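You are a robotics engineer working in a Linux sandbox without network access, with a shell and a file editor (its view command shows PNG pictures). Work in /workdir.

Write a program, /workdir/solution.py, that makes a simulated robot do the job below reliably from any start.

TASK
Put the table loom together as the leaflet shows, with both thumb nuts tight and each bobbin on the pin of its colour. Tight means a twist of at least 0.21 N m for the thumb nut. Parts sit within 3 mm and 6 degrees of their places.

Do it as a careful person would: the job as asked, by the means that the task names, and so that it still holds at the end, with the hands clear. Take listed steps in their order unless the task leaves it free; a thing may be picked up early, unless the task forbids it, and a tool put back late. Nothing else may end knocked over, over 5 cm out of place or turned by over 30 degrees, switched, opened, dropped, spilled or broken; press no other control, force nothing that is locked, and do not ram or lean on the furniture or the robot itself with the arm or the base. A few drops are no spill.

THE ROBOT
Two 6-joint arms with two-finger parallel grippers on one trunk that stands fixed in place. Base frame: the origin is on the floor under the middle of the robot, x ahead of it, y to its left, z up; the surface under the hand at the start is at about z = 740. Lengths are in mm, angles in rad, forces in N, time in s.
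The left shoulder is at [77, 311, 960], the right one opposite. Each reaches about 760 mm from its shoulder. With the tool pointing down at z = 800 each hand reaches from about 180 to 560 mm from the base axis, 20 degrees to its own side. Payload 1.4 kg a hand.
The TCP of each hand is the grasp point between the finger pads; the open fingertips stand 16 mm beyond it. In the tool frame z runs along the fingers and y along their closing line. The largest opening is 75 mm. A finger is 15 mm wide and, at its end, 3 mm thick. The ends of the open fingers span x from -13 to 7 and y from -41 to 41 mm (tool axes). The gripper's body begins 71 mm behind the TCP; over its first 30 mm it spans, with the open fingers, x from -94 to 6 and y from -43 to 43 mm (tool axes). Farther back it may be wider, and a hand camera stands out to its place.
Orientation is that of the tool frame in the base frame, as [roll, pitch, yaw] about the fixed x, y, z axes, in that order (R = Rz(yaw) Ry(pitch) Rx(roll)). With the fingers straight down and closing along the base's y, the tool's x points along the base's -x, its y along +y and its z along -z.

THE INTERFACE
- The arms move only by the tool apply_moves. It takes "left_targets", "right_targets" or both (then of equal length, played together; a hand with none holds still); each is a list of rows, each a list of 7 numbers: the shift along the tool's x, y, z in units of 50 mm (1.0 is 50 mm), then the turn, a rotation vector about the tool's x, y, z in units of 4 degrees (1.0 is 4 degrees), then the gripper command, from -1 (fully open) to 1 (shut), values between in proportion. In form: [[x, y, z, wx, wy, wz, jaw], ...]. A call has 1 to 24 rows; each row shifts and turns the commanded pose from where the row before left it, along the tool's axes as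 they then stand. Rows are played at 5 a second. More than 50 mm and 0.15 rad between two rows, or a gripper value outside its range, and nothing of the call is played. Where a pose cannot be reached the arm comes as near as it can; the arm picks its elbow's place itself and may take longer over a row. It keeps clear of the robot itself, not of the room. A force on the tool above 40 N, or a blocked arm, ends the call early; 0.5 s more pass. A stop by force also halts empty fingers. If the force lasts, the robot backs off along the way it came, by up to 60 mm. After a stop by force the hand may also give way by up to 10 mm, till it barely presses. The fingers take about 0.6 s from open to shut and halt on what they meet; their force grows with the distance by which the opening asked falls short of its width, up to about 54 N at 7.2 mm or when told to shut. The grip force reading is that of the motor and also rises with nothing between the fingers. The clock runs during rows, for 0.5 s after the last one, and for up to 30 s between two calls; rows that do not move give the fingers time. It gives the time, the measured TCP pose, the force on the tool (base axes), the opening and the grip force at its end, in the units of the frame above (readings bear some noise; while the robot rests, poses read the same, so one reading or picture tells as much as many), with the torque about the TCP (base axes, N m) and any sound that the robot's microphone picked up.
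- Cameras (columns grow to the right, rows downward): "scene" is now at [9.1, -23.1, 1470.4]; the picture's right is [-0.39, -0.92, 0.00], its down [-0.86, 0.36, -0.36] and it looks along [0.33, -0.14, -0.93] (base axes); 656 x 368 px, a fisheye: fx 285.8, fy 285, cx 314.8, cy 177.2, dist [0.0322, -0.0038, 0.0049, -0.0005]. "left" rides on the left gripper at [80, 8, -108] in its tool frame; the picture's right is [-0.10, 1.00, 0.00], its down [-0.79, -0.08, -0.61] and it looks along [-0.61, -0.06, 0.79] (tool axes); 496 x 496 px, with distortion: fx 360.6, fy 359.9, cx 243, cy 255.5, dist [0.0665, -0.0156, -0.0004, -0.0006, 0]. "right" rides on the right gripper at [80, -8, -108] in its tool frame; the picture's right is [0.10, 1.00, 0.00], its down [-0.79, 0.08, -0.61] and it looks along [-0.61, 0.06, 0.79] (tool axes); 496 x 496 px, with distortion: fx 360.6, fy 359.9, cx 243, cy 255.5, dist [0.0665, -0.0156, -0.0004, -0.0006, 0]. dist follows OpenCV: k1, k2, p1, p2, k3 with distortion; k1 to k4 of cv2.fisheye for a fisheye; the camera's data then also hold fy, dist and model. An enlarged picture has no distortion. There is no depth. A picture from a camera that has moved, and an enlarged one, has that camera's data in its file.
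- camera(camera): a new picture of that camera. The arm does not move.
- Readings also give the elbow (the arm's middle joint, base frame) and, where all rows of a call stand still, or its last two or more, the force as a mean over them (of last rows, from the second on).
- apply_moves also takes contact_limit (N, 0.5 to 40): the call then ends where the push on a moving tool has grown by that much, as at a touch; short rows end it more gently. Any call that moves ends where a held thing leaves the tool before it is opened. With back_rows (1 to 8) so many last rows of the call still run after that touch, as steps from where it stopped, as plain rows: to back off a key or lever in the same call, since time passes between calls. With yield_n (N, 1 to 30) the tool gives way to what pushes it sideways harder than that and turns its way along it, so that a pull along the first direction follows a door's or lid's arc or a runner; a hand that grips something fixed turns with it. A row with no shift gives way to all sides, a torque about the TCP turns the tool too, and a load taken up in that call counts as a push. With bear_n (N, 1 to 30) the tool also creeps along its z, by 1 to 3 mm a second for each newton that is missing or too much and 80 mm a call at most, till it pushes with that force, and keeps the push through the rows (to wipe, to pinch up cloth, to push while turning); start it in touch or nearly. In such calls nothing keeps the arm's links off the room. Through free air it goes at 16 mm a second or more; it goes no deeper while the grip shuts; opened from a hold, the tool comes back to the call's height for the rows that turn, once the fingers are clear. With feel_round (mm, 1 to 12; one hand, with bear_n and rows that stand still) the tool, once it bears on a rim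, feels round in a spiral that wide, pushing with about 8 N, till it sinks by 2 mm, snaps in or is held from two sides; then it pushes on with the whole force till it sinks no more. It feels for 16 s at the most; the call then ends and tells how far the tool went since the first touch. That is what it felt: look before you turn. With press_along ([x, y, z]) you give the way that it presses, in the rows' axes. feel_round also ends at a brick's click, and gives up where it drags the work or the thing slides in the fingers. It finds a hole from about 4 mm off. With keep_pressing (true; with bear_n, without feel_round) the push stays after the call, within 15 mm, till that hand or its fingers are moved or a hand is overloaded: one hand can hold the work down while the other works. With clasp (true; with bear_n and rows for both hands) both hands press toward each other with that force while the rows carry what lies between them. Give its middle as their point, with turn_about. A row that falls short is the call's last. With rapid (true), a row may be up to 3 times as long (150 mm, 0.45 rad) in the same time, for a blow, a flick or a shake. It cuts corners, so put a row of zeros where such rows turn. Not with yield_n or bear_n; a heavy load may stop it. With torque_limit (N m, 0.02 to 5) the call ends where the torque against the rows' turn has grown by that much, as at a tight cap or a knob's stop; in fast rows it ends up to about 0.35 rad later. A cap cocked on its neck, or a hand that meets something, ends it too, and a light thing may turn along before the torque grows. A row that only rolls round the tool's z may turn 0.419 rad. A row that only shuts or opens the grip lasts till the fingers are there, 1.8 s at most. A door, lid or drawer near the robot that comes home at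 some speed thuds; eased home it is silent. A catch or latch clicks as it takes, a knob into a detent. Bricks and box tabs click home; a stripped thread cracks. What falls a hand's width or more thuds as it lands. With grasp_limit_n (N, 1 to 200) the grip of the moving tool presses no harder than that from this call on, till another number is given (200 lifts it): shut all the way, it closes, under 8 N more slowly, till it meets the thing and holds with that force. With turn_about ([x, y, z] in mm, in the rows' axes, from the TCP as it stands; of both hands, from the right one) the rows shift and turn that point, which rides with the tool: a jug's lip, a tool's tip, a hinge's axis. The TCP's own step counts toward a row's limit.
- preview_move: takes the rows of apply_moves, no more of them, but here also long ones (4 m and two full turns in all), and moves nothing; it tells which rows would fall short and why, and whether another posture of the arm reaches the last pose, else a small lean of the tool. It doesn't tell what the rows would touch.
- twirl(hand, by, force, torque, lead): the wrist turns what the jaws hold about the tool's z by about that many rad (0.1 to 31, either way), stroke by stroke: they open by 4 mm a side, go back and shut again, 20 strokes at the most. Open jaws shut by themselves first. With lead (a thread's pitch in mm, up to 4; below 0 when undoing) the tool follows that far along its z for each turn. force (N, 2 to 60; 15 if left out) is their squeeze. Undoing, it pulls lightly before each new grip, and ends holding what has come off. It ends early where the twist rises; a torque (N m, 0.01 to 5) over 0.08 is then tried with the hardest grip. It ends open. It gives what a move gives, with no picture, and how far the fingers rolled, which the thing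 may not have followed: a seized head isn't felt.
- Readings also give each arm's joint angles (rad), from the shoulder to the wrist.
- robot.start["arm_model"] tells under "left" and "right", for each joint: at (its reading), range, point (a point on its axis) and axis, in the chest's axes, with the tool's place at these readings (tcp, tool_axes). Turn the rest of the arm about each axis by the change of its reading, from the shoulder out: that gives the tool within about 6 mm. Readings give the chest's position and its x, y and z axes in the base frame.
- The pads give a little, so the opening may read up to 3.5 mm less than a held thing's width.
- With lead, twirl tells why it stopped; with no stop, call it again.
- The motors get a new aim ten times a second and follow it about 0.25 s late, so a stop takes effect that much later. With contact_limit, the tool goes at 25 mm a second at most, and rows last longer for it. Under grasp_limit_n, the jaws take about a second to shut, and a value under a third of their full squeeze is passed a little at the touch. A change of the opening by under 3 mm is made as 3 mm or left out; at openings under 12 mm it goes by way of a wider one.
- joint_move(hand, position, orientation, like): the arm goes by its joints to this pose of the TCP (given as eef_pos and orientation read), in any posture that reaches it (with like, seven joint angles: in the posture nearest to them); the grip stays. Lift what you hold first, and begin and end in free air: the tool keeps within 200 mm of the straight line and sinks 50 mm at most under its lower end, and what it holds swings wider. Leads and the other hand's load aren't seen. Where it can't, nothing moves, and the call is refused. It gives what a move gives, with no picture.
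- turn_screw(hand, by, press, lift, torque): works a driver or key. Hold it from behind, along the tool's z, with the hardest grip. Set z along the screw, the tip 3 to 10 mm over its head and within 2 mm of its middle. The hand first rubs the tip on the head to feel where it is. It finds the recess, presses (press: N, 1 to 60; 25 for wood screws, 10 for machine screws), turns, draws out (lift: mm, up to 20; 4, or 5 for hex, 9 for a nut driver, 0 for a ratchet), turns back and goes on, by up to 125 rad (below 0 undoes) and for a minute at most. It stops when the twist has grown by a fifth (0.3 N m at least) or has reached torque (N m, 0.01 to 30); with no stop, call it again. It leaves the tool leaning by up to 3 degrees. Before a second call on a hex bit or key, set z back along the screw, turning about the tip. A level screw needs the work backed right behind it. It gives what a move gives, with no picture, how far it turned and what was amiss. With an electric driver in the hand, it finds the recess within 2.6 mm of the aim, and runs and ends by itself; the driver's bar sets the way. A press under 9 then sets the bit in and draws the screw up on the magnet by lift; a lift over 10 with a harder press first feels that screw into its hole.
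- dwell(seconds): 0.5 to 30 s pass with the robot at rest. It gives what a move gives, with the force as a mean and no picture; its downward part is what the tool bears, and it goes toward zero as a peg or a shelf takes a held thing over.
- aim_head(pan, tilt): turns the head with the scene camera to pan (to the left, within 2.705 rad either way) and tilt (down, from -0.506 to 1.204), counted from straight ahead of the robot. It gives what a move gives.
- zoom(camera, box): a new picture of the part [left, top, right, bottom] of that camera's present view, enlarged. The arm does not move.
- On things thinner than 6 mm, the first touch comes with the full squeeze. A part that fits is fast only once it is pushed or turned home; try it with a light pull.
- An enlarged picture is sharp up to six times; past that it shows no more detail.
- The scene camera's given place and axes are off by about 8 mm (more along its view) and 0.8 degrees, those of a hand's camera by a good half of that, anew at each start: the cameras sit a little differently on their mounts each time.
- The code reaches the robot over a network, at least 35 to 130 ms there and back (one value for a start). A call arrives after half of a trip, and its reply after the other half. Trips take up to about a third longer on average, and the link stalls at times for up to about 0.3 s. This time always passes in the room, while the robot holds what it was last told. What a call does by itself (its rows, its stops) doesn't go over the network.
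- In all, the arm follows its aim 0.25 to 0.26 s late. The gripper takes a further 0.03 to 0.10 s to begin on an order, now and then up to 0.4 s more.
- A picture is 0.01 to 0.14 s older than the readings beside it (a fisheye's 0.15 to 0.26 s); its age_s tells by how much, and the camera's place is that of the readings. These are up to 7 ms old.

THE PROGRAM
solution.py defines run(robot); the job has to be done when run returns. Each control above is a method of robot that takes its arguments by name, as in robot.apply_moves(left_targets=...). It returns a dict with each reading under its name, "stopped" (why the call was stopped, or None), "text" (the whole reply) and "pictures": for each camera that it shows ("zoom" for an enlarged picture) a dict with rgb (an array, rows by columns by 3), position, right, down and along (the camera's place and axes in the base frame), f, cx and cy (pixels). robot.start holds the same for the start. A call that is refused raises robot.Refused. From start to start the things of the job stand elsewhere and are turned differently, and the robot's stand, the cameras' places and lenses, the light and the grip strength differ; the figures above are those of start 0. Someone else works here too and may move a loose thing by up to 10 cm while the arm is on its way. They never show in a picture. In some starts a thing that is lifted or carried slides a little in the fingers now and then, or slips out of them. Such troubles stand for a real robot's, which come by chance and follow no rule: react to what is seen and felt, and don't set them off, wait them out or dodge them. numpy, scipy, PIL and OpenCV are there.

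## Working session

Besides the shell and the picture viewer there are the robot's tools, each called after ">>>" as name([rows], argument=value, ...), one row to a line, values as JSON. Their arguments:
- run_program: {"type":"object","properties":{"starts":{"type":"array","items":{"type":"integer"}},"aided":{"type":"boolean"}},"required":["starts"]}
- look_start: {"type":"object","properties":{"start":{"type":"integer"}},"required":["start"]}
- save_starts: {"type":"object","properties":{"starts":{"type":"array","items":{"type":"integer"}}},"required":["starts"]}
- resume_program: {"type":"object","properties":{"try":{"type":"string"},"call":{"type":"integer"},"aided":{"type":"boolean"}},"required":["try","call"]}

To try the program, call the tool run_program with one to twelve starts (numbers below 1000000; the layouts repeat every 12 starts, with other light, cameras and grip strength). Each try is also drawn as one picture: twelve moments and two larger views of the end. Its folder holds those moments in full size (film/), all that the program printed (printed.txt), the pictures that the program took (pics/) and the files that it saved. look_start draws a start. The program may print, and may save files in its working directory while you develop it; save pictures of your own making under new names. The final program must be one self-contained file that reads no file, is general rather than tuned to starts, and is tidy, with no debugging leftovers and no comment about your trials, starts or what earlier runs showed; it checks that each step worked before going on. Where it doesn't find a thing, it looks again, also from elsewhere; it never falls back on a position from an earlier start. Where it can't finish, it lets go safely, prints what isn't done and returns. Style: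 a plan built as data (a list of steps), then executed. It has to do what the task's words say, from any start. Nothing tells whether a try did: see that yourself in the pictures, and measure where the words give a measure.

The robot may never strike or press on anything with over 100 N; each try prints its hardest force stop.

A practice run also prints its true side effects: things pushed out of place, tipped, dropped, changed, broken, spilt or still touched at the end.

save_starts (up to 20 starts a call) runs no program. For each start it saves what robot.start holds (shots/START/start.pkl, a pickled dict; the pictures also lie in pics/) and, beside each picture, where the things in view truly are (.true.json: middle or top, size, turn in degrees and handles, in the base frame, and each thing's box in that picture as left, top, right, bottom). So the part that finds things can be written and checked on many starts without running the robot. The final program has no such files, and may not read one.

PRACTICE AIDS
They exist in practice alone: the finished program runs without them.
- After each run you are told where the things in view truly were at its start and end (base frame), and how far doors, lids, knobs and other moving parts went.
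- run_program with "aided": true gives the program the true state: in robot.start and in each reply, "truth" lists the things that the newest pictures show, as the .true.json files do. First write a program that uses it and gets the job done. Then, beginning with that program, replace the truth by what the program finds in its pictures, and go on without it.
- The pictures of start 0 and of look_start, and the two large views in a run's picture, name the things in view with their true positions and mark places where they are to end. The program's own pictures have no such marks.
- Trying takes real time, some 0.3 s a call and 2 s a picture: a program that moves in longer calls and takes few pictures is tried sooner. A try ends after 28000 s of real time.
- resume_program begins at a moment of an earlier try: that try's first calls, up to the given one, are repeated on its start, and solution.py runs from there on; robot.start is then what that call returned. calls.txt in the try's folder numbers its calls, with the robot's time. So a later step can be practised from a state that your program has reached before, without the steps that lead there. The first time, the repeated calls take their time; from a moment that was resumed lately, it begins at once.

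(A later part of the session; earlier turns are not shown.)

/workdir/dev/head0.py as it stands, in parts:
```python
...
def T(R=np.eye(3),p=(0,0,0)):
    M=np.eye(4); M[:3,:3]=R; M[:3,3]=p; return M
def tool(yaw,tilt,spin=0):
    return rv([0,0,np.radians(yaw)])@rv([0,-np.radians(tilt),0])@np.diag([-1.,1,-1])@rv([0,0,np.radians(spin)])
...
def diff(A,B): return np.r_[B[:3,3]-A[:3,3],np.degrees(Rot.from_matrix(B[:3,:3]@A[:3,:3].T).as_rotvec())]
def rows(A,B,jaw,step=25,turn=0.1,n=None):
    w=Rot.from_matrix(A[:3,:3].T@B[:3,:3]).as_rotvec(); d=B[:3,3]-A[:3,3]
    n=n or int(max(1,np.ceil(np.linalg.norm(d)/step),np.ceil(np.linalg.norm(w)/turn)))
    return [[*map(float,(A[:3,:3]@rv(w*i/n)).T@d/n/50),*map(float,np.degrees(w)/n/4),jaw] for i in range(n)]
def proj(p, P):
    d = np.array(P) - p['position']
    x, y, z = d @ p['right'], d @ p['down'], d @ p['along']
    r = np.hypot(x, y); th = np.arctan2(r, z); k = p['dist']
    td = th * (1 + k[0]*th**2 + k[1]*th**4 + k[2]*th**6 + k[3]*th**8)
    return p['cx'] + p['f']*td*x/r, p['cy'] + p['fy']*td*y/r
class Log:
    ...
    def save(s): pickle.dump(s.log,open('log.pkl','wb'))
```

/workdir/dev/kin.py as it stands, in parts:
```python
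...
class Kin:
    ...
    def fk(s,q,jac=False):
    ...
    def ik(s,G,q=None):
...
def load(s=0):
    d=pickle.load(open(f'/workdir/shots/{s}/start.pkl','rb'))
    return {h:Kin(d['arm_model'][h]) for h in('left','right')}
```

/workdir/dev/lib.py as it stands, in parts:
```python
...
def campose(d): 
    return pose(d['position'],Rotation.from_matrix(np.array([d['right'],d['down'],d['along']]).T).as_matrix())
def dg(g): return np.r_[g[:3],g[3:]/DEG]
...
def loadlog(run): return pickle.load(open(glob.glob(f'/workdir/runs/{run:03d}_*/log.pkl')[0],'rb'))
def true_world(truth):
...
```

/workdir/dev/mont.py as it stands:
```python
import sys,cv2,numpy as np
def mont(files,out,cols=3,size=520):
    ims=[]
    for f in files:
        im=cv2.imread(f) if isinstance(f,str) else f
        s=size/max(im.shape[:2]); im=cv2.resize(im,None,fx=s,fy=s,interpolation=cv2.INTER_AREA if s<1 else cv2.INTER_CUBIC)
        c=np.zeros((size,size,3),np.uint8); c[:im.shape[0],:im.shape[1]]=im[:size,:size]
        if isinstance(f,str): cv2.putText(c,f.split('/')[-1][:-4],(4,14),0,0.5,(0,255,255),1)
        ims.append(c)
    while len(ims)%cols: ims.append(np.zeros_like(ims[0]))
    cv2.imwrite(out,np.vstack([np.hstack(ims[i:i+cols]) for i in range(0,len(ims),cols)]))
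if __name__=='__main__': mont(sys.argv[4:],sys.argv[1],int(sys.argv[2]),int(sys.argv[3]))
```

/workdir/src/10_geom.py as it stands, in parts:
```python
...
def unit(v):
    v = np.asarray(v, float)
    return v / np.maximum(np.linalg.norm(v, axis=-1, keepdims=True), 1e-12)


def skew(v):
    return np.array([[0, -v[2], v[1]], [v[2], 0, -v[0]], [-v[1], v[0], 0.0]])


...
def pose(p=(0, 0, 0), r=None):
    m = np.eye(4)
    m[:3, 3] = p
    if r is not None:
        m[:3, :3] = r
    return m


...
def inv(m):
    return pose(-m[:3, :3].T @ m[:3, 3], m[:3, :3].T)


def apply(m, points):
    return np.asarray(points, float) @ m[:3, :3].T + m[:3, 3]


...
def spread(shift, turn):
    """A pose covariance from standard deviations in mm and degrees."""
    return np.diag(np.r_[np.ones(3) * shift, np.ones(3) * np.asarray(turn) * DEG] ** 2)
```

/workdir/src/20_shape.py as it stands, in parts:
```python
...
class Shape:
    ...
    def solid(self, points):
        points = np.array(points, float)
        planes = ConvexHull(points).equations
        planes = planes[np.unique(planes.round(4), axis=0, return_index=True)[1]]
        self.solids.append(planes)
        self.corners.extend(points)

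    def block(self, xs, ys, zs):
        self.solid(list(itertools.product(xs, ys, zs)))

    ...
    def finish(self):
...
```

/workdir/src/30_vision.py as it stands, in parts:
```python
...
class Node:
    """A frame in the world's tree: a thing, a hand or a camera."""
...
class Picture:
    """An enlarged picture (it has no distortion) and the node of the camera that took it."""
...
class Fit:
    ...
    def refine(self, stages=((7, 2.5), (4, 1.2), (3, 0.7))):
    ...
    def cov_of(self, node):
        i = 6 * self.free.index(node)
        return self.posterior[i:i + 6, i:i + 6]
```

View /tmp/m.png

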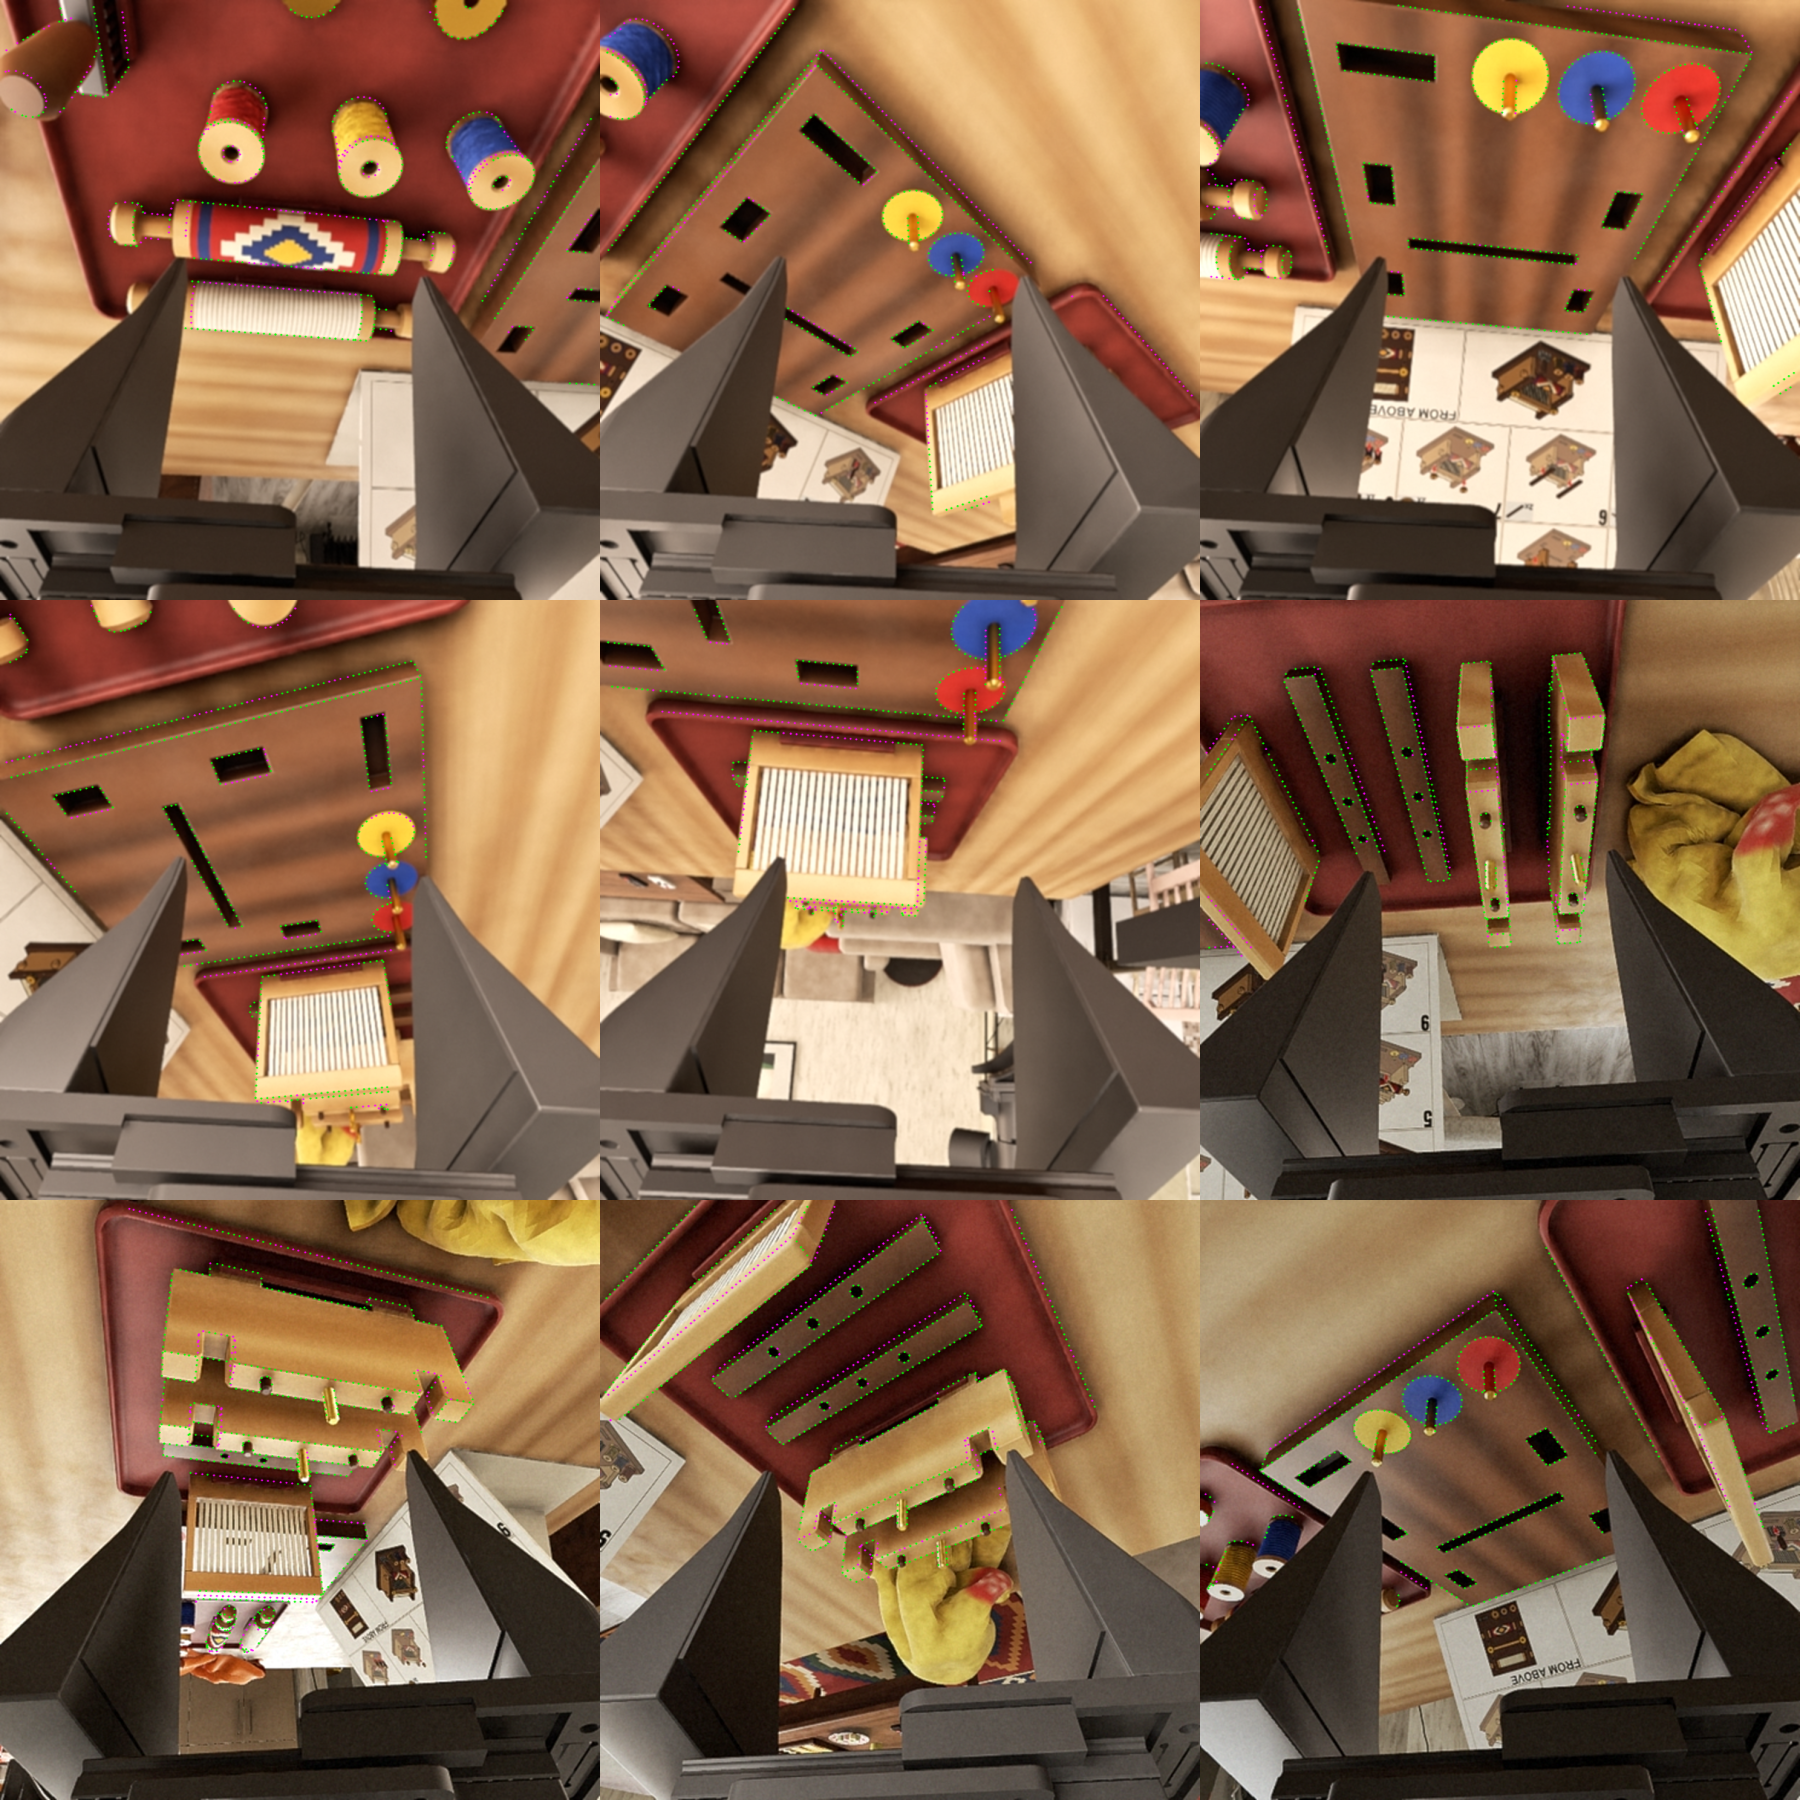

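```bash
cd /workdir; cp src/10_geom.py /tmp/g.py; cat dev/head0.py > solution.py; cat >> solution.py <<'E'
import sys
sys.path.insert(0,'/workdir/dev')
from kin import Kin
def run(robot):
    R=Log(robot)
    try: go(R)
    finally: R.save()
def go(R):
    r=R.aim_head(pan=0.0,tilt=0.95)
    p=R.camera(camera='scene')['pictures']['scene']
    for P in [(585,-70,760),(560,270,790),(560,140,780),(620,-322,760),(480,-330,770)]:
        u,v=proj(p,P); w=48
        R.zoom(camera='scene',box=[int(u-w),int(v-w),int(u+w),int(v+w)])
    cmd={h:pose(r,h) for h in('left','right')}
    K={h:Kin(R.start['arm_model'][h]) for h in cmd}
    def mv(h,G,jaw=-1,extra=()):
        rw=rows(cmd[h],G,jaw,40,0.14); A=G
        for B in extra: rw+=rows(A,B,jaw,n=1); A=B
        for i in range(0,len(rw),24): r=R.apply_moves(**{h+'_targets':rw[i:i+24]})
        cmd[h]=A; R.log[-1][1]['cmd']=A
        print('   off',diff(A,pose(r,h))); return r
    def shot(h,box=(0,0,496,496)): return R.zoom(camera=h,box=list(box))
    rng=np.random.default_rng(0)
    for h,sg in (('right',-1),('left',1)):
        n=0
        mv(h,T(tool(0,10),(400,sg*250,1000)))
        while n<16:
            yaw=rng.uniform(-80,80); tilt=rng.uniform(0,50); spin=rng.choice([0,0,1])*rng.uniform(-50,50)
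            G=T(tool(yaw,tilt,spin),(rng.uniform(400,600),rng.uniform(-70,200)*sg-70*0,rng.uniform(930,960)))
            q,e=K[h].ik(G)
            C=G[:3,3]+G[:3,:3]@[80,0,-108]; a=G[:3,:3]@[-0.35,0,0.93]; hit=C+a*(760-C[2])/a[2]
            if e>.5 or q[2]<0.45 or abs(q[3])>1.45 or abs(q[5])>1.8 or C[2]<925 or abs(hit[0]-570)>90 or abs(hit[1]+30)>230: continue
            if n and np.abs(q-qq).max()>1.6: continue
            qq=q; n+=1
            mv(h,G); shot(h)
            if n%4==0:
                # decaying dither in joint space
                amp=np.array([.006,.006,.008,.02,.025,.03])
                F=K[h].fk(q)
                ex=[G@np.linalg.inv(F)@K[h].fk(q+amp*s) for s in (1,1,-.8,-.8,.6,.6,-.45,-.45,.3,.3,-.15,-.15,0)]
                mv(h,G,extra=ex); shot(h)
            if n%8==0:
                for s in (3,-3):
                    mv(h,G,extra=[G@np.linalg.inv(F)@K[h].fk(q+amp*s*k) for k in (.5,1,1,.5,0)]); shot(h)
        mv(h,T(tool(0,10),(400,sg*250,1000)))
        mv(h,T(tool(0,0),(300,sg*400,1000)))
E

```

```text
(no output)
```

>>> run_program(starts=[0,12], aided=true)

```text
start 0: the program ran to its end; ended at 121 s after 109 calls; force stops 0; side effects: none; picture: runs/005_start0/film.png
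truly, at the start (base frame, mm): loom side middle [560.0, 295.0, 797.0], turned -90.0 degrees; top rail middle [560.0, 195.0, 750.0], turned -90.0 degrees; loom side middle [560.0, 245.0, 797.0], turned -90.0 degrees; top rail middle [560.0, 145.0, 750.0], turned -90.0 degrees; kilim roller middle [585.0, -322.0, 760.0], turned -91.0 degrees; warp roller middle [648.0, -323.0, 760.0], turned -91.0 degrees; slatted heddle middle [560.0, 95.0, 803.0], turned 0.0 degrees; weaving comb middle [483.0, -411.0, 790.0], turned -1.0 degrees; red bobbin middle [519.0, -353.0, 766.0], turned -91.0 degrees; blue bobbin middle [521.0, -229.0, 766.0], turned -91.0 degrees; yellow bobbin middle [520.0, -291.0, 766.0], turned -91.0 degrees; thumb nut middle [458.0, -261.0, 751.0], turned 89.0 degrees; thumb nut middle [458.0, -326.0, 751.0], turned 89.0 degrees; red yarn tray middle [554.0, -322.0, 747.0], turned -91.0 degrees; yellow t-shirt middle [635.0, 434.0, 775.0], its own corners (two of the hem, then the upper outer ends) [[656.0, 344.0, 754.0], [669.0, 429.0, 742.0], [707.0, 504.0, 741.0], [545.0, 395.0, 744.0]], the middle of its top edge [594.0, 520.0, 744.0], 22% lying open; orange napkin middle [619.0, -567.0, 758.0], its own corners [[627.0, -548.0, 741.0], [721.0, -593.0, 741.0], [531.0, -557.0, 780.0], [483.0, -553.0, 741.0]], 22% lying open
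truly, at the end (base frame, mm): loom side middle [560.0, 295.0, 797.0], turned -90.0 degrees; top rail middle [560.0, 195.0, 750.0], turned -90.0 degrees; loom side middle [560.0, 245.0, 797.0], turned -90.0 degrees; top rail middle [560.0, 145.0, 750.0], turned -90.0 degrees; kilim roller middle [585.0, -322.0, 760.0], turned -91.0 degrees; warp roller middle [648.0, -323.0, 760.0], turned -91.0 degrees; slatted heddle middle [560.0, 95.0, 803.0], turned 0.0 degrees; weaving comb middle [483.0, -411.0, 790.0], turned -1.0 degrees; red bobbin middle [519.0, -353.0, 766.0], turned -91.0 degrees; blue bobbin middle [521.0, -229.0, 766.0], turned -91.0 degrees; yellow bobbin middle [520.0, -291.0, 766.0], turned -91.0 degrees; thumb nut middle [458.0, -261.0, 751.0], turned 89.0 degrees; thumb nut middle [458.0, -326.0, 751.0], turned 89.0 degrees; red yarn tray middle [554.0, -322.0, 747.0], turned -91.0 degrees; yellow t-shirt middle [635.0, 434.0, 775.0], its own corners (two of the hem, then the upper outer ends) [[656.0, 344.0, 754.0], [669.0, 429.0, 742.0], [707.0, 504.0, 741.0], [545.0, 395.0, 744.0]], the middle of its top edge [594.0, 520.0, 744.0], 22% lying open; red frame tray middle [560.0, 195.0, 747.0], turned -90.0 degrees
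-0.26]
#75 zoom 1.5s clock None stopped None ['zoom']
#76 apply_moves 3.0s clock 82.3 stopped None []
   off [ 0.64  1.72  2.63 -0.24 -0.26  0.26]
#77 zoom 1.0s clock None stopped None ['zoom']
#78 apply_moves 2.6s clock 85.8 stopped None []
   off [ 0.04  0.12 -0.27 -0.14 -0.    0.16]
#79 zoom 1.5s clock None stopped None ['zoom']
#80 apply_moves 1.4s clock 87.8 stopped None []
   off [-4.26 -0.68 -5.77  0.75  1.02  0.16]
#81 zoom 0.9s clock None stopped None ['zoom']
#82 apply_moves 1.2s clock 89.7 stopped None []
   off [ 3.74  0.42  8.13 -0.48 -1.32  0.  ]
#83 zoom 1.0s clock None stopped None ['zoom']
#84 apply_moves 1.0s clock 90.8 stopped None []
   off [-0.14  0.27  2.77 -0.24 -0.31 -0.17]
#85 zoom 0.9s clock None stopped None ['zoom']
#86 apply_moves 1.7s clock 93.3 stopped None []
   off [ 0.56 -0.85 -3.47 -0.23  0.56 -0.5 ]
#87 zoom 1.7s clock None stopped None ['zoom']
#88 apply_moves 1.3s clock 94.6 stopped None []
   off [ 0.6  -0.51  2.46 -0.08 -0.38  0.23]
#89 zoom 0.9s clock None stopped None ['zoom']
#90 apply_moves 2.0s clock 96.7 stopped None []
   off [ 0.72  0.41 -2.32  0.01  0.35  0.26]
#91 zoom 0.9s clock None stopped None ['zoom']
#92 apply_moves 2.2s clock 100.2 stopped None []
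   off [ 0.62 -0.09 -1.32 -0.16 -0.01 -0.11]
#93 zoom 1.4s clock None stopped None ['zoom']
#94 apply_moves 1.4s clock 102.2 stopped None []
   off [-0.07  1.21  2.8  -0.39  0.09  0.34]
#95 zoom 1.0s clock None stopped None ['zoom']
#96 apply_moves 2.3s clock 105.3 stopped None []
   off [-0.15 -1.61 -3.08  0.1   0.25 -0.28]
#97 zoom 0.9s clock None stopped None ['zoom']
#98 apply_moves 1.6s clock 107.3 stopped None []
   off [-0.59 -0.89  2.67 -0.13 -0.63  0.07]
#99 zoom 1.4s clock None stopped None ['zoom']
#100 apply_moves 1.4s clock 109.4 stopped None []
   off [ 0.63  1.77 -1.51  0.24  0.41  0.76]
#101 zoom 0.9s clock None stopped None ['zoom']
#102 apply_moves 2.6s clock 112.9 stopped None []
   off [-0.17  0.47 -2.71  0.04 -0.01  0.02]
#103 zoom 0.8s clock None stopped None ['zoom']
#104 apply_moves 2.2s clock 114.8 stopped None []
   off [-3.67 -1.03 -6.01  0.56  0.67 -0.02]
#105 zoom 0.9s clock None stopped None ['zoom']
#106 apply_moves 1.4s clock 116.7 stopped None []
   off [ 3.43  0.47  6.59 -0.63 -0.98  0.09]
#107 zoom 0.9s clock None stopped None ['zoom']
#108 apply_moves 1.5s clock 119.0 stopped None []
   off [-0.1  -0.7  -4.   -0.2   0.32 -0.24]
#109 apply_moves 2.3s clock 120.6 stopped None []
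   off [ 3.3  -0.5  -2.   -0.21 -0.17  0.26]

start 12: the program ran to its end; ended at 119 s after 109 calls; force stops 0; side effects: none; picture: runs/005_start12/film.png
truly, at the start (base frame, mm): loom side middle [560.0, 295.0, 797.0], turned -90.0 degrees; top rail middle [560.0, 195.0, 750.0], turned -90.0 degrees; loom side middle [560.0, 245.0, 797.0], turned -90.0 degrees; top rail middle [560.0, 145.0, 750.0], turned -90.0 degrees; kilim roller middle [585.0, -322.0, 760.0], turned -91.0 degrees; warp roller middle [648.0, -323.0, 760.0], turned -91.0 degrees; slatted heddle middle [560.0, 95.0, 803.0], turned 0.0 degrees; weaving comb middle [483.0, -411.0, 790.0], turned -1.0 degrees; red bobbin middle [519.0, -353.0, 766.0], turned -91.0 degrees; blue bobbin middle [521.0, -229.0, 766.0], turned -91.0 degrees; yellow bobbin middle [520.0, -291.0, 766.0], turned -91.0 degrees; thumb nut middle [458.0, -261.0, 751.0], turned 89.0 degrees; thumb nut middle [458.0, -326.0, 751.0], turned 89.0 degrees; red yarn tray middle [554.0, -322.0, 747.0], turned -91.0 degrees; orange napkin middle [619.0, -567.0, 758.0], its own corners [[627.0, -548.0, 741.0], [721.0, -593.0, 741.0], [531.0, -557.0, 780.0], [483.0, -553.0, 741.0]], 22% lying open; yellow t-shirt middle [635.0, 434.0, 775.0], its own corners (two of the hem, then the upper outer ends) [[656.0, 344.0, 754.0], [669.0, 429.0, 742.0], [707.0, 504.0, 741.0], [545.0, 395.0, 744.0]], the middle of its top edge [594.0, 520.0, 744.0], 22% lying open
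truly, at the end (base frame, mm): loom side middle [560.0, 295.0, 797.0], turned -90.0 degrees; top rail middle [560.0, 195.0, 750.0], turned -90.0 degrees; loom side middle [560.0, 245.0, 797.0], turned -90.0 degrees; top rail middle [560.0, 145.0, 750.0], turned -90.0 degrees; kilim roller middle [585.0, -322.0, 760.0], turned -91.0 degrees; warp roller middle [648.0, -323.0, 760.0], turned -91.0 degrees; slatted heddle middle [560.0, 95.0, 803.0], turned 0.0 degrees; weaving comb middle [483.0, -411.0, 790.0], turned -1.0 degrees; red bobbin middle [519.0, -353.0, 766.0], turned -91.0 degrees; blue bobbin middle [521.0, -229.0, 766.0], turned -91.0 degrees; yellow bobbin middle [520.0, -291.0, 766.0], turned -91.0 degrees; thumb nut middle [458.0, -261.0, 751.0], turned 89.0 degrees; thumb nut middle [458.0, -326.0, 751.0], turned 89.0 degrees; red yarn tray middle [554.0, -322.0, 747.0], turned -91.0 degrees; yellow t-shirt middle [635.0, 434.0, 775.0], its own corners (two of the hem, then the upper outer ends) [[656.0, 344.0, 754.0], [669.0, 429.0, 742.0], [707.0, 504.0, 741.0], [545.0, 395.0, 744.0]], the middle of its top edge [594.0, 520.0, 744.0], 22% lying open; red frame tray middle [560.0, 195.0, 747.0], turned -90.0 degrees
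 -0.22]
#75 zoom 0.8s clock None stopped None ['zoom']
#76 apply_moves 2.5s clock 80.9 stopped None []
   off [-0.06  2.62  0.83  0.06 -0.28  0.51]
#77 zoom 1.7s clock None stopped None ['zoom']
#78 apply_moves 2.6s clock 84.4 stopped None []
   off [ 0.74 -0.68  2.23 -0.19 -0.33 -0.07]
#79 zoom 0.9s clock None stopped None ['zoom']
#80 apply_moves 1.3s clock 86.3 stopped None []
   off [-2.96 -0.78 -5.97  0.58  0.67  0.06]
#81 zoom 1.4s clock None stopped None ['zoom']
#82 apply_moves 1.2s clock 88.1 stopped None []
   off [ 2.94  1.52  6.93 -0.57 -0.99  0.17]
#83 zoom 0.9s clock None stopped None ['zoom']
#84 apply_moves 0.7s clock 89.2 stopped None []
   off [-0.24  1.37  2.17 -0.47 -0.31  0.02]
#85 zoom 0.9s clock None stopped None ['zoom']
#86 apply_moves 1.8s clock 91.7 stopped None []
   off [ 0.36 -0.45 -3.57  0.24  0.3  -0.24]
#87 zoom 1.5s clock None stopped None ['zoom']
#88 apply_moves 1.1s clock 93.0 stopped None []
   off [-1.   -1.01  3.26  0.08 -0.87  0.11]
#89 zoom 0.9s clock None stopped None ['zoom']
#90 apply_moves 1.7s clock 95.0 stopped None []
   off [-0.48 -1.09 -1.72  0.05  0.12  0.18]
#91 zoom 0.8s clock None stopped None ['zoom']
#92 apply_moves 2.5s clock 98.5 stopped None []
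   off [-0.58 -0.39 -0.62 -0.06  0.06 -0.08]
#93 zoom 1.4s clock None stopped None ['zoom']
#94 apply_moves 1.4s clock 100.4 stopped None []
   off [ 0.23  0.91  4.7  -0.18 -0.14  0.13]
#95 zoom 1.0s clock None stopped None ['zoom']
#96 apply_moves 2.2s clock 103.5 stopped None []
   off [ 0.45 -0.61 -2.88 -0.04  0.2  -0.15]
#97 zoom 0.9s clock None stopped None ['zoom']
#98 apply_moves 1.4s clock 105.4 stopped None []
   off [-0.99 -0.49  1.77  0.11 -0.29  0.2 ]
#99 zoom 1.4s clock None stopped None ['zoom']
#100 apply_moves 1.5s clock 107.5 stopped None []
   off [-0.57  2.17 -3.61  0.51  0.42  0.35]
#101 zoom 0.9s clock None stopped None ['zoom']
#102 apply_moves 2.7s clock 110.9 stopped None []
   off [-0.27 -0.63 -1.01 -0.11  0.01  0.23]
#103 zoom 0.8s clock None stopped None ['zoom']
#104 apply_moves 1.7s clock 112.9 stopped None []
   off [-3.67 -0.83 -4.91  0.41  0.58 -0.02]
#105 zoom 0.8s clock None stopped None ['zoom']
#106 apply_moves 1.6s clock 114.8 stopped None []
   off [ 2.63  0.97  6.69 -0.9  -0.77 -0.1 ]
#107 zoom 0.9s clock None stopped None ['zoom']
#108 apply_moves 1.7s clock 117.0 stopped None []
   off [ 0.7  -2.8  -4.7  -0.09  0.2  -0.62]
#109 apply_moves 2.0s clock 118.6 stopped None []
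   off [ 1.4   0.5  -1.1  -0.21 -0.29  0.09]
```

```bash
cd /workdir; cat > dev/calib1.py <<'E'
exec(open('/workdir/dev/lib.py').read())
from kin import Kin
g=Shape()
for s in(-1,1): g.solid([(x,s*y,16) for x in(-5,5) for y in (37,41)]+[(x,s*y,-71) for x in(-70,6) for y in (37,75)])
g.block((-94,0),(-60,60),(-110,-68)); g.finish()
L4=loadlog(4); out={}
for st in (0,12):
    L=pickle.load(open(f'/workdir/runs/005_start{st}/log.pkl','rb'))
    W=true_world(L4[10][2]['truth'])+[n for n in true_world(L4[38][2]['truth']) if 'frame' in n.name]
    d=L[3][2]['pictures']['zoom']
    cam=Node('scene',campose(d),cov=spread(8,0.8))
    pics=[Picture(L[i][2]['pictures']['zoom'],cam) for i in range(3,8)]
    f=Fit(pics,W,[cam],W).run()
    f=Fit(pics,W,[n for n in W if 'board' not in n.name],W); f.refine()
    K={h:Kin(L[0][2]['arm_model'][h]) for h in('left','right')}
    for i,(n,k,r) in enumerate(L):
        if n=='zoom' and k['camera']!='scene':
            h=k['camera']; m=L[i-1][2]
            Tt=pose(m[h+'_eef_pos'],Rotation.from_euler('xyz',m[h+'_orientation']).as_matrix())
            hand=Node('hand',Tt,g,cov=spread(7,3),margin=3)
            d=r['pictures']['zoom']; c=Node('cam',inv(Tt)@campose(d),parent=hand)
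            p=Picture(d,c)
            f=Fit([p],W,[hand],W+[hand]).run()
            q=np.array(m[h+'_joint angles'])[[0,1,3,4,5,6]]
            qc=K[h].ik(L[i-1][1]['cmd'],q)[0]; qr=K[h].ik(Tt,q)[0]
            out.setdefault((st,h),[]).append(dict(i=i,q=q,qr=qr,qc=qc,read=Tt,true=hand.local,cov=f.cov_of(hand),merit=f.merit,n=sum(map(len,f.probes)),K=K[h]))
pickle.dump(out,open('/tmp/cal.pkl','wb'))
E
python3 dev/calib1.py; cat > /tmp/b.py <<'E'
exec(open('/workdir/dev/lib.py').read())
out=pickle.load(open('/tmp/cal.pkl','rb'))
np.set_printoptions(precision=1,formatter={'float':lambda x:'%5.1f'%x})
for key in [(0,'right'),(12,'left')]:
    print(key)
    for o in out[key]:
        K=o['K']; M,J,P=K.fk(o['qr'],True)
        e=gap(o['read'],o['true'])
        print('%3d'%o['i'],'read-cmd mrad',(o['qr']-o['qc'])*1e3,'fk',np.abs(gap(K.fk(o['q']),o['read'])[:3]).max().round(1),'true-read as joints',np.linalg.solve(J,e)*1e3,'%.2f'%(o['merit']/o['n']))
E
python3 /tmp/b.py
```

```text
(0, 'right')
 10 read-cmd mrad [ -4.2  -4.3  -0.3   3.4   5.0   7.1] fk 0.7 true-read as joints [-18.7  11.1  -0.5   6.4 -20.6 -27.1] 0.29
 12 read-cmd mrad [ -5.9  -7.9   6.1  -7.1  -6.6   0.4] fk 0.6 true-read as joints [-18.4  11.2  -0.2  -1.2 -23.6 -22.6] 0.34
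 14 read-cmd mrad [ -7.1  14.2 -16.4  11.5  -5.3  -3.7] fk 0.4 true-read as joints [-22.2  20.6 -13.5  18.2 -20.4 -37.0] 0.32
 16 read-cmd mrad [  0.8   2.2  -5.3   2.2   0.0   2.9] fk 0.4 true-read as joints [-13.5  23.0 -19.7  14.4 -23.1 -25.7] 0.33
 18 read-cmd mrad [  0.2   4.7  -2.2   1.3  -0.9  -1.0] fk 0.3 true-read as joints [-14.1  20.0 -11.7   8.7 -23.4 -24.5] 0.34
 20 read-cmd mrad [ -5.3  13.3 -15.4  12.5  -1.0  -6.4] fk 0.2 true-read as joints [-12.3   9.4   8.7   5.7 -19.1 -30.8] 0.33
 22 read-cmd mrad [  4.3  -0.5  -2.0   1.0   6.4   5.9] fk 0.3 true-read as joints [-16.8  21.7 -12.2  14.9 -26.7 -29.9] 0.31
 24 read-cmd mrad [ -4.1  -3.2   3.9  -2.3  -0.7  -4.1] fk 0.3 true-read as joints [-15.8  -2.7  28.6  -5.2 -14.8 -32.1] 0.36
 26 read-cmd mrad [  4.2  15.8 -16.7   0.0   5.8   5.2] fk 0.3 true-read as joints [-16.1   8.5   2.7  11.9 -17.7 -28.5] 0.31
 28 read-cmd mrad [  0.6   9.0  -6.5   6.2   3.0  -3.2] fk 0.7 true-read as joints [-15.5   7.3   3.1  12.0 -18.7 -28.6] 0.31
 30 read-cmd mrad [  4.6  12.1  -4.0  13.0   8.6   4.7] fk 0.5 true-read as joints [-13.3   6.1   5.2  10.5 -18.2 -27.8] 0.30
 32 read-cmd mrad [ -0.9   0.1 -10.2   3.6   1.2  -5.0] fk 0.5 true-read as joints [-18.5   7.9   0.6  13.8 -20.0 -28.9] 0.31
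 34 read-cmd mrad [  3.7  -0.3  -5.3   2.5   5.4   6.3] fk 0.4 true-read as joints [ -6.8  14.1 -18.1  22.2 -10.0 -17.9] 0.27
 36 read-cmd mrad [ -3.1  11.0 -11.9   8.1  -2.5  -1.6] fk 0.3 true-read as joints [-22.2   8.1  16.2  -7.0 -22.8 -39.3] 0.33
 38 read-cmd mrad [  2.2   8.6 -22.1  11.9   6.1   1.7] fk 0.3 true-read as joints [-12.4 -24.1  67.6 -28.2 -13.5 -28.7] 0.33
 40 read-cmd mrad [  1.4   7.5 -19.8  13.5   6.8   1.5] fk 0.6 true-read as joints [-12.9  37.1 -50.1  34.7 -23.3 -23.3] 0.30
 42 read-cmd mrad [  0.1   7.8 -15.2   8.4   0.5  -1.7] fk 0.1 true-read as joints [-13.2  34.9 -45.9  32.9 -23.5 -23.6] 0.29
 44 read-cmd mrad [ -0.3  12.4 -11.0   2.1  -1.8  -5.8] fk 0.2 true-read as joints [-18.6  29.3 -32.7  21.2 -24.7 -30.9] 0.27
 46 read-cmd mrad [ -2.1   5.2 -14.9  14.9  -2.9  -2.5] fk 0.5 true-read as joints [-17.5   3.4  15.2   1.3 -12.6 -31.1] 0.29
 48 read-cmd mrad [  3.3  13.0 -10.4   7.0  -0.8  -5.4] fk 0.3 true-read as joints [-15.2   5.3   7.7   8.5 -24.2 -31.1] 0.29
 50 read-cmd mrad [  5.4  -7.7  11.9  -8.6   4.9   0.5] fk 0.2 true-read as joints [-10.9  22.4 -27.0  34.5 -17.9 -23.5] 0.29
 52 read-cmd mrad [  0.2   4.2  -9.0   5.3   3.6   2.6] fk 0.2 true-read as joints [-11.7  23.4 -27.1  34.9 -18.9 -23.4] 0.30
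 54 read-cmd mrad [  5.6  10.8   0.7   9.7   5.1   7.6] fk 0.6 true-read as joints [-10.9  22.2 -26.6  34.6 -18.3 -23.9] 0.31
 56 read-cmd mrad [ -4.7  -3.0 -15.0   4.1  -1.4  -6.3] fk 0.9 true-read as joints [-14.2  23.9 -29.9  36.5 -18.1 -22.4] 0.29
(12, 'left')
 61 read-cmd mrad [ -0.2 -23.5  24.7   0.0   7.0   2.6] fk 0.2 true-read as joints [  7.0 -39.5  45.4 -39.0  24.7  23.5] 0.58
 63 read-cmd mrad [  3.0   3.5  -3.4   1.6  -3.8  -0.5] fk 0.3 true-read as joints [ 11.8 -39.7  51.5 -54.6  13.5  27.9] 0.52
 65 read-cmd mrad [ -3.6   6.4  -5.0   5.4   1.3  -6.0] fk 0.2 true-read as joints [  5.4 -32.0  28.4 -28.3  21.2  19.7] 0.52
 67 read-cmd mrad [  6.0   4.0   1.0  -1.4  -4.3  -1.6] fk 0.3 true-read as joints [ -0.7 -38.2  29.7 -23.6  11.2  13.3] 0.51
 69 read-cmd mrad [ -0.5  -1.0  -0.6   3.1  -0.3  -2.3] fk 0.3 true-read as joints [  0.5 -37.0  27.4 -21.5  12.4  14.4] 0.51
 71 read-cmd mrad [ -4.8  -7.2   7.2  -5.9   2.1   6.8] fk 0.5 true-read as joints [  5.7 -37.2  31.4 -36.0  19.4  25.8] 0.51
 73 read-cmd mrad [ -5.9  -1.3   2.8   7.6  -1.0  -6.3] fk 0.2 true-read as joints [  5.4 -40.5  42.8 -38.5  22.4  22.1] 0.53
 75 read-cmd mrad [  0.6  -9.3  12.7  -8.1   0.5  -3.6] fk 0.5 true-read as joints [  1.4 -36.0  45.8 -36.9   9.4  19.7] 0.51
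 77 read-cmd mrad [ -2.7 -13.0  20.2 -12.1   5.9   3.7] fk 0.2 true-read as joints [  7.5 -41.9  57.0 -48.6  24.9  22.9] 0.57
 79 read-cmd mrad [  0.3  -1.9  -3.1  -1.5  -0.7  -0.6] fk 0.3 true-read as joints [ 10.2 -44.4  62.3 -52.1  24.0  21.7] 0.57
 81 read-cmd mrad [  5.5   4.0  11.2  -1.2   6.6   3.7] fk 0.5 true-read as joints [ 13.1 -41.4  58.6 -50.0  24.8  23.6] 0.57
 83 read-cmd mrad [ -5.5 -11.6   0.1  -7.9  -2.4  -1.6] fk 0.5 true-read as joints [  7.4 -46.7  62.2 -53.2  23.5  21.3] 0.57
 85 read-cmd mrad [ -3.2 -19.7  30.3 -19.6  -4.8  -0.5] fk 0.4 true-read as joints [ 11.3 -45.2  68.4 -54.4  24.0  21.9] 0.55
 87 read-cmd mrad [  0.4   8.5   0.0  -3.4  -0.6  -4.1] fk 0.6 true-read as joints [  9.5 -30.5  32.7 -26.9  11.3  20.7] 0.50
 89 read-cmd mrad [  5.6 -17.4  16.2 -11.5   8.3   5.6] fk 0.2 true-read as joints [  4.4 -28.2  25.1 -23.1  13.0  21.5] 0.49
 91 read-cmd mrad [  3.2   2.1   3.2  -3.6   3.1   5.5] fk 0.2 true-read as joints [  9.8 -34.4  31.7 -30.5  24.2  23.7] 0.52
 93 read-cmd mrad [  0.7  -0.9   3.6  -2.2  -1.5  -0.1] fk 0.4 true-read as joints [ 12.2 -34.8  30.9 -30.1  23.1  23.4] 0.51
 95 read-cmd mrad [ -2.1  -6.9  -7.2  10.3  -0.8   0.9] fk 0.6 true-read as joints [ 13.9 -34.3  37.2 -36.6  24.8  25.7] 0.57
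 97 read-cmd mrad [ -0.7   5.5   3.2  -7.3  -3.6  -2.4] fk 0.2 true-read as joints [  9.6 -30.9  26.3 -18.8  12.8  25.3] 0.50
 99 read-cmd mrad [  3.0 -10.1  10.8  -4.6   4.5   5.9] fk 0.3 true-read as joints [  9.9 -41.7  60.6 -52.7  18.7  24.7] 0.51
101 read-cmd mrad [ -1.2   2.8   5.0   2.9   5.2   2.3] fk 0.3 true-read as joints [ 10.5 -35.3  44.6 -40.4  28.9  23.0] 0.51
103 read-cmd mrad [  1.4  -1.1   6.5  -7.6   1.8   5.5] fk 0.5 true-read as joints [ 14.4 -34.0  42.5 -39.5  28.8  22.7] 0.52
105 read-cmd mrad [  5.9   1.0  13.0  -2.6   3.1   4.6] fk 0.2 true-read as joints [ 15.6 -34.1  45.4 -41.6  28.1  23.6] 0.50
107 read-cmd mrad [ -6.7 -12.5   2.8  -9.5  -9.1  -3.9] fk 0.4 true-read as joints [ 10.0 -36.3  45.7 -41.4  26.5  21.2] 0.52
```

```bash
cd /workdir; cat > /tmp/b.py <<'E'
exec(open('/workdir/dev/lib.py').read())
out=pickle.load(open('/tmp/cal.pkl','rb'))
np.set_printoptions(precision=1,formatter={'float':lambda x:'%5.1f'%x})
def feats(o,prev,which):
    K=o['K']; q=o['qr']; M,J,P=K.fk(q,True); F={}
    F['off']=(J,0.02)
    R=M[:3,:3]; c=R@[80,0,-108]
    A=np.zeros((6,6)); A[:3,:3]=R; A[3:,3:]=R; A[:3,3:]=skew(c)@R
    F['mount']=(A*np.r_[3,3,3,.006,.006,.006],1)
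    # gravity torque
    ms=[((P[1]+P[2])/2,1.2,2),((P[2]+P[3])/2,0.9,3),((P[3]+P[4])/2,0.45,4),(P[4],0.4,5),(apply(M,(-40,0,-90)),0.7,6)]
    tau=np.array([sum(J[3:,j]@np.cross(p-P[j],[0,0,-9.81*m])/1000 for p,m,k in ms if k>j) for j in range(6)])
    F['grav']=(J*tau,0.01); o['tau']=tau
    F['scale']=(J*(q-[0,.8,1,.6,1.57,0]),0.01)
    F['sin']=(np.hstack([J*np.sin(q),J*np.cos(q)]),0.01)
    F['sin2']=(np.hstack([J*np.sin(2*q),J*np.cos(2*q)]),0.005)
    F['dir']=(J*o['dir'],0.005)
    F['gsign']=(J*np.tanh(tau/0.05),0.005)
    F['base']=(np.vstack([np.hstack([np.eye(3)*3,-skew(M[:3,3]-P[0])*.004]),np.hstack([np.zeros((3,3)),np.eye(3)*.004])]),1)
    F['len']=(np.vstack([np.array([unit(P[2]-P[1]),unit(P[3]-P[2]),unit(P[4]-P[3])]).T,np.zeros((3,3))]),2)
    return np.hstack([F[w][0]*F[w][1] for w in which]),[F[w][0].shape[1] for w in which],[F[w][1] for w in which]
for key,os_ in out.items():
    d=np.zeros(6); qp=os_[0]['qr']
    for o in os_:
        d=np.clip(d+(o['qr']-qp)/0.006,-1,1); qp=o['qr']; o['dir']=d
for which in (['off','mount'],['off','mount','grav'],['off','mount','dir'],['off','mount','grav','dir'],['off','mount','grav','dir','scale'],['off','mount','grav','dir','sin'],['off','mount','grav','dir','base'],['off','mount','grav','dir','len'],['off','mount','grav','dir','gsign'],['off','mount','grav','dir','sin','sin2','base','len','gsign']):
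    print(which)
    for key,os_ in out.items():
        A=[];b=[];Wt=[]
        for o in os_:
            a,ns,sc=feats(o,None,which); A.append(a); b.append(gap(o['read'],o['true']))
            Wt.append(np.linalg.inv(np.linalg.cholesky(o['cov']*2+spread(.4,.1))))
        def solve(idx):
            AA=np.vstack([Wt[i]@A[i] for i in idx]); bb=np.concatenate([Wt[i]@b[i] for i in idx])
            return np.linalg.solve(AA.T@AA+np.eye(AA.shape[1]),AA.T@bb)
        n=len(A); res=[]
        for i in range(n):
            idx=[j for j in range(n) if np.abs(os_[j]['qr']-os_[i]['qr']).max()>.1]
            res.append(dg(b[i]-A[i]@solve(idx)))
        x=solve(range(n))
        s=''
        if len(which)==5 and which[-1] in('scale',) or len(which)==4:
            k=0
            for w,m,c in zip(which,ns,sc):
                s+='\n        %s %s'%(w,x[k:k+m]*(c*1000 if c<1 else 1)); k+=m
        print('   ',key,' '.join('%.2f'%v for v in np.sqrt(np.mean(np.square(res),0))),s if len(which)==4 else '')
E
python3 /tmp/b.py
```

```text
['off', 'mount']
    (0, 'right') 1.28 1.78 1.40 0.16 0.28 0.19 
    (0, 'left') 1.19 1.56 1.44 0.27 0.25 0.16 
    (12, 'right') 1.43 1.71 1.41 0.17 0.27 0.17 
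    (12, 'left') 1.23 1.63 1.58 0.27 0.27 0.15 
['off', 'mount', 'grav']
    (0, 'right') 0.95 1.60 1.25 0.17 0.34 0.18 
    (0, 'left') 1.02 1.34 0.72 0.19 0.18 0.15 
    (12, 'right') 1.09 1.55 1.24 0.18 0.35 0.17 
    (12, 'left') 1.10 1.40 0.98 0.18 0.20 0.14 
['off', 'mount', 'dir']
    (0, 'right') 1.33 1.47 1.45 0.15 0.26 0.21 
    (0, 'left') 1.19 1.64 1.50 0.27 0.26 0.15 
    (12, 'right') 1.62 1.28 1.50 0.18 0.24 0.15 
    (12, 'left') 1.20 1.74 1.73 0.27 0.27 0.15 
['off', 'mount', 'grav', 'dir']
    (0, 'right') 1.05 1.37 1.26 0.15 0.31 0.19 
        off [-12.0  20.0 -44.0  14.6 -24.1 -23.6]
        mount [  0.4  -0.8  -0.1   1.1   0.2  -0.2]
        grav [  0.0  -0.4   6.2   0.5 -19.9   2.1]
        dir [ -2.4   0.1   0.1  -0.1  -1.4  -2.7]
    (0, 'left') 1.04 1.48 0.70 0.18 0.19 0.15 
        off [  5.0 -65.1  45.6 -46.3   6.1  16.9]
        mount [  0.4  -0.3   0.4  -1.7   0.6  -0.2]
        grav [  0.0   2.9   0.4   6.5  31.2  -0.3]
        dir [ -0.2  -0.0   0.2   0.7  -1.2   0.0]
    (12, 'right') 1.35 1.20 1.30 0.18 0.30 0.15 
        off [-13.2  23.2 -43.4  17.2 -24.9 -34.8]
        mount [ -0.8   0.4  -0.5   0.9   1.6  -0.6]
        grav [  0.0  -0.5   5.2   1.7 -13.0   0.8]
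        dir [ -2.3   0.1  -0.0  -0.5  -0.6  -2.4]
    (12, 'left') 1.07 1.61 0.95 0.17 0.20 0.14 
        off [  5.0 -65.5  38.8 -44.0   7.4  17.1]
        mount [ -0.5  -0.3  -0.3  -1.8  -0.0  -0.2]
        grav [  0.0   3.0   0.9   6.9  29.3  -0.4]
        dir [  0.2   0.1   0.8   0.9  -1.0  -0.0]
['off', 'mount', 'grav', 'dir', 'scale']
    (0, 'right') 1.06 1.18 1.27 0.15 0.30 0.23 
    (0, 'left') 0.82 1.34 0.69 0.19 0.18 0.16 
    (12, 'right') 1.30 1.12 1.28 0.18 0.28 0.16 
    (12, 'left') 0.84 1.39 0.96 0.17 0.20 0.14 
['off', 'mount', 'grav', 'dir', 'sin']
    (0, 'right') 1.09 1.17 1.31 0.15 0.30 0.23 
    (0, 'left') 0.81 1.35 0.70 0.19 0.19 0.16 
    (12, 'right') 1.34 1.13 1.27 0.17 0.29 0.16 
    (12, 'left') 0.82 1.39 0.97 0.17 0.21 0.15 
['off', 'mount', 'grav', 'dir', 'base']
    (0, 'right') 1.01 1.02 0.88 0.13 0.31 0.14 
    (0, 'left') 0.70 1.10 0.47 0.08 0.10 0.15 
    (12, 'right') 1.20 0.93 0.84 0.15 0.30 0.12 
    (12, 'left') 0.60 1.10 0.63 0.09 0.10 0.15 
['off', 'mount', 'grav', 'dir', 'len']
    (0, 'right') 1.06 1.34 1.28 0.13 0.29 0.19 
    (0, 'left') 0.72 1.38 0.67 0.19 0.12 0.14 
    (12, 'right') 1.29 1.17 1.27 0.16 0.27 0.15 
    (12, 'left') 0.64 1.56 0.91 0.18 0.14 0.14 
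['off', 'mount', 'grav', 'dir', 'gsign']
    (0, 'right') 1.04 1.38 1.26 0.16 0.31 0.19 
    (0, 'left') 1.04 1.50 0.70 0.17 0.19 0.16 
    (12, 'right') 1.34 1.21 1.30 0.18 0.30 0.15 
    (12, 'left') 1.08 1.63 0.95 0.16 0.20 0.15 
['off', 'mount', 'grav', 'dir', 'sin', 'sin2', 'base', 'len', 'gsign']
    (0, 'right') 1.04 1.03 0.92 0.13 0.28 0.16 
    (0, 'left') 0.72 1.16 0.47 0.09 0.11 0.15 
    (12, 'right') 1.16 0.96 0.87 0.15 0.27 0.11 
    (12, 'left') 0.61 1.18 0.68 0.10 0.11 0.15 
```

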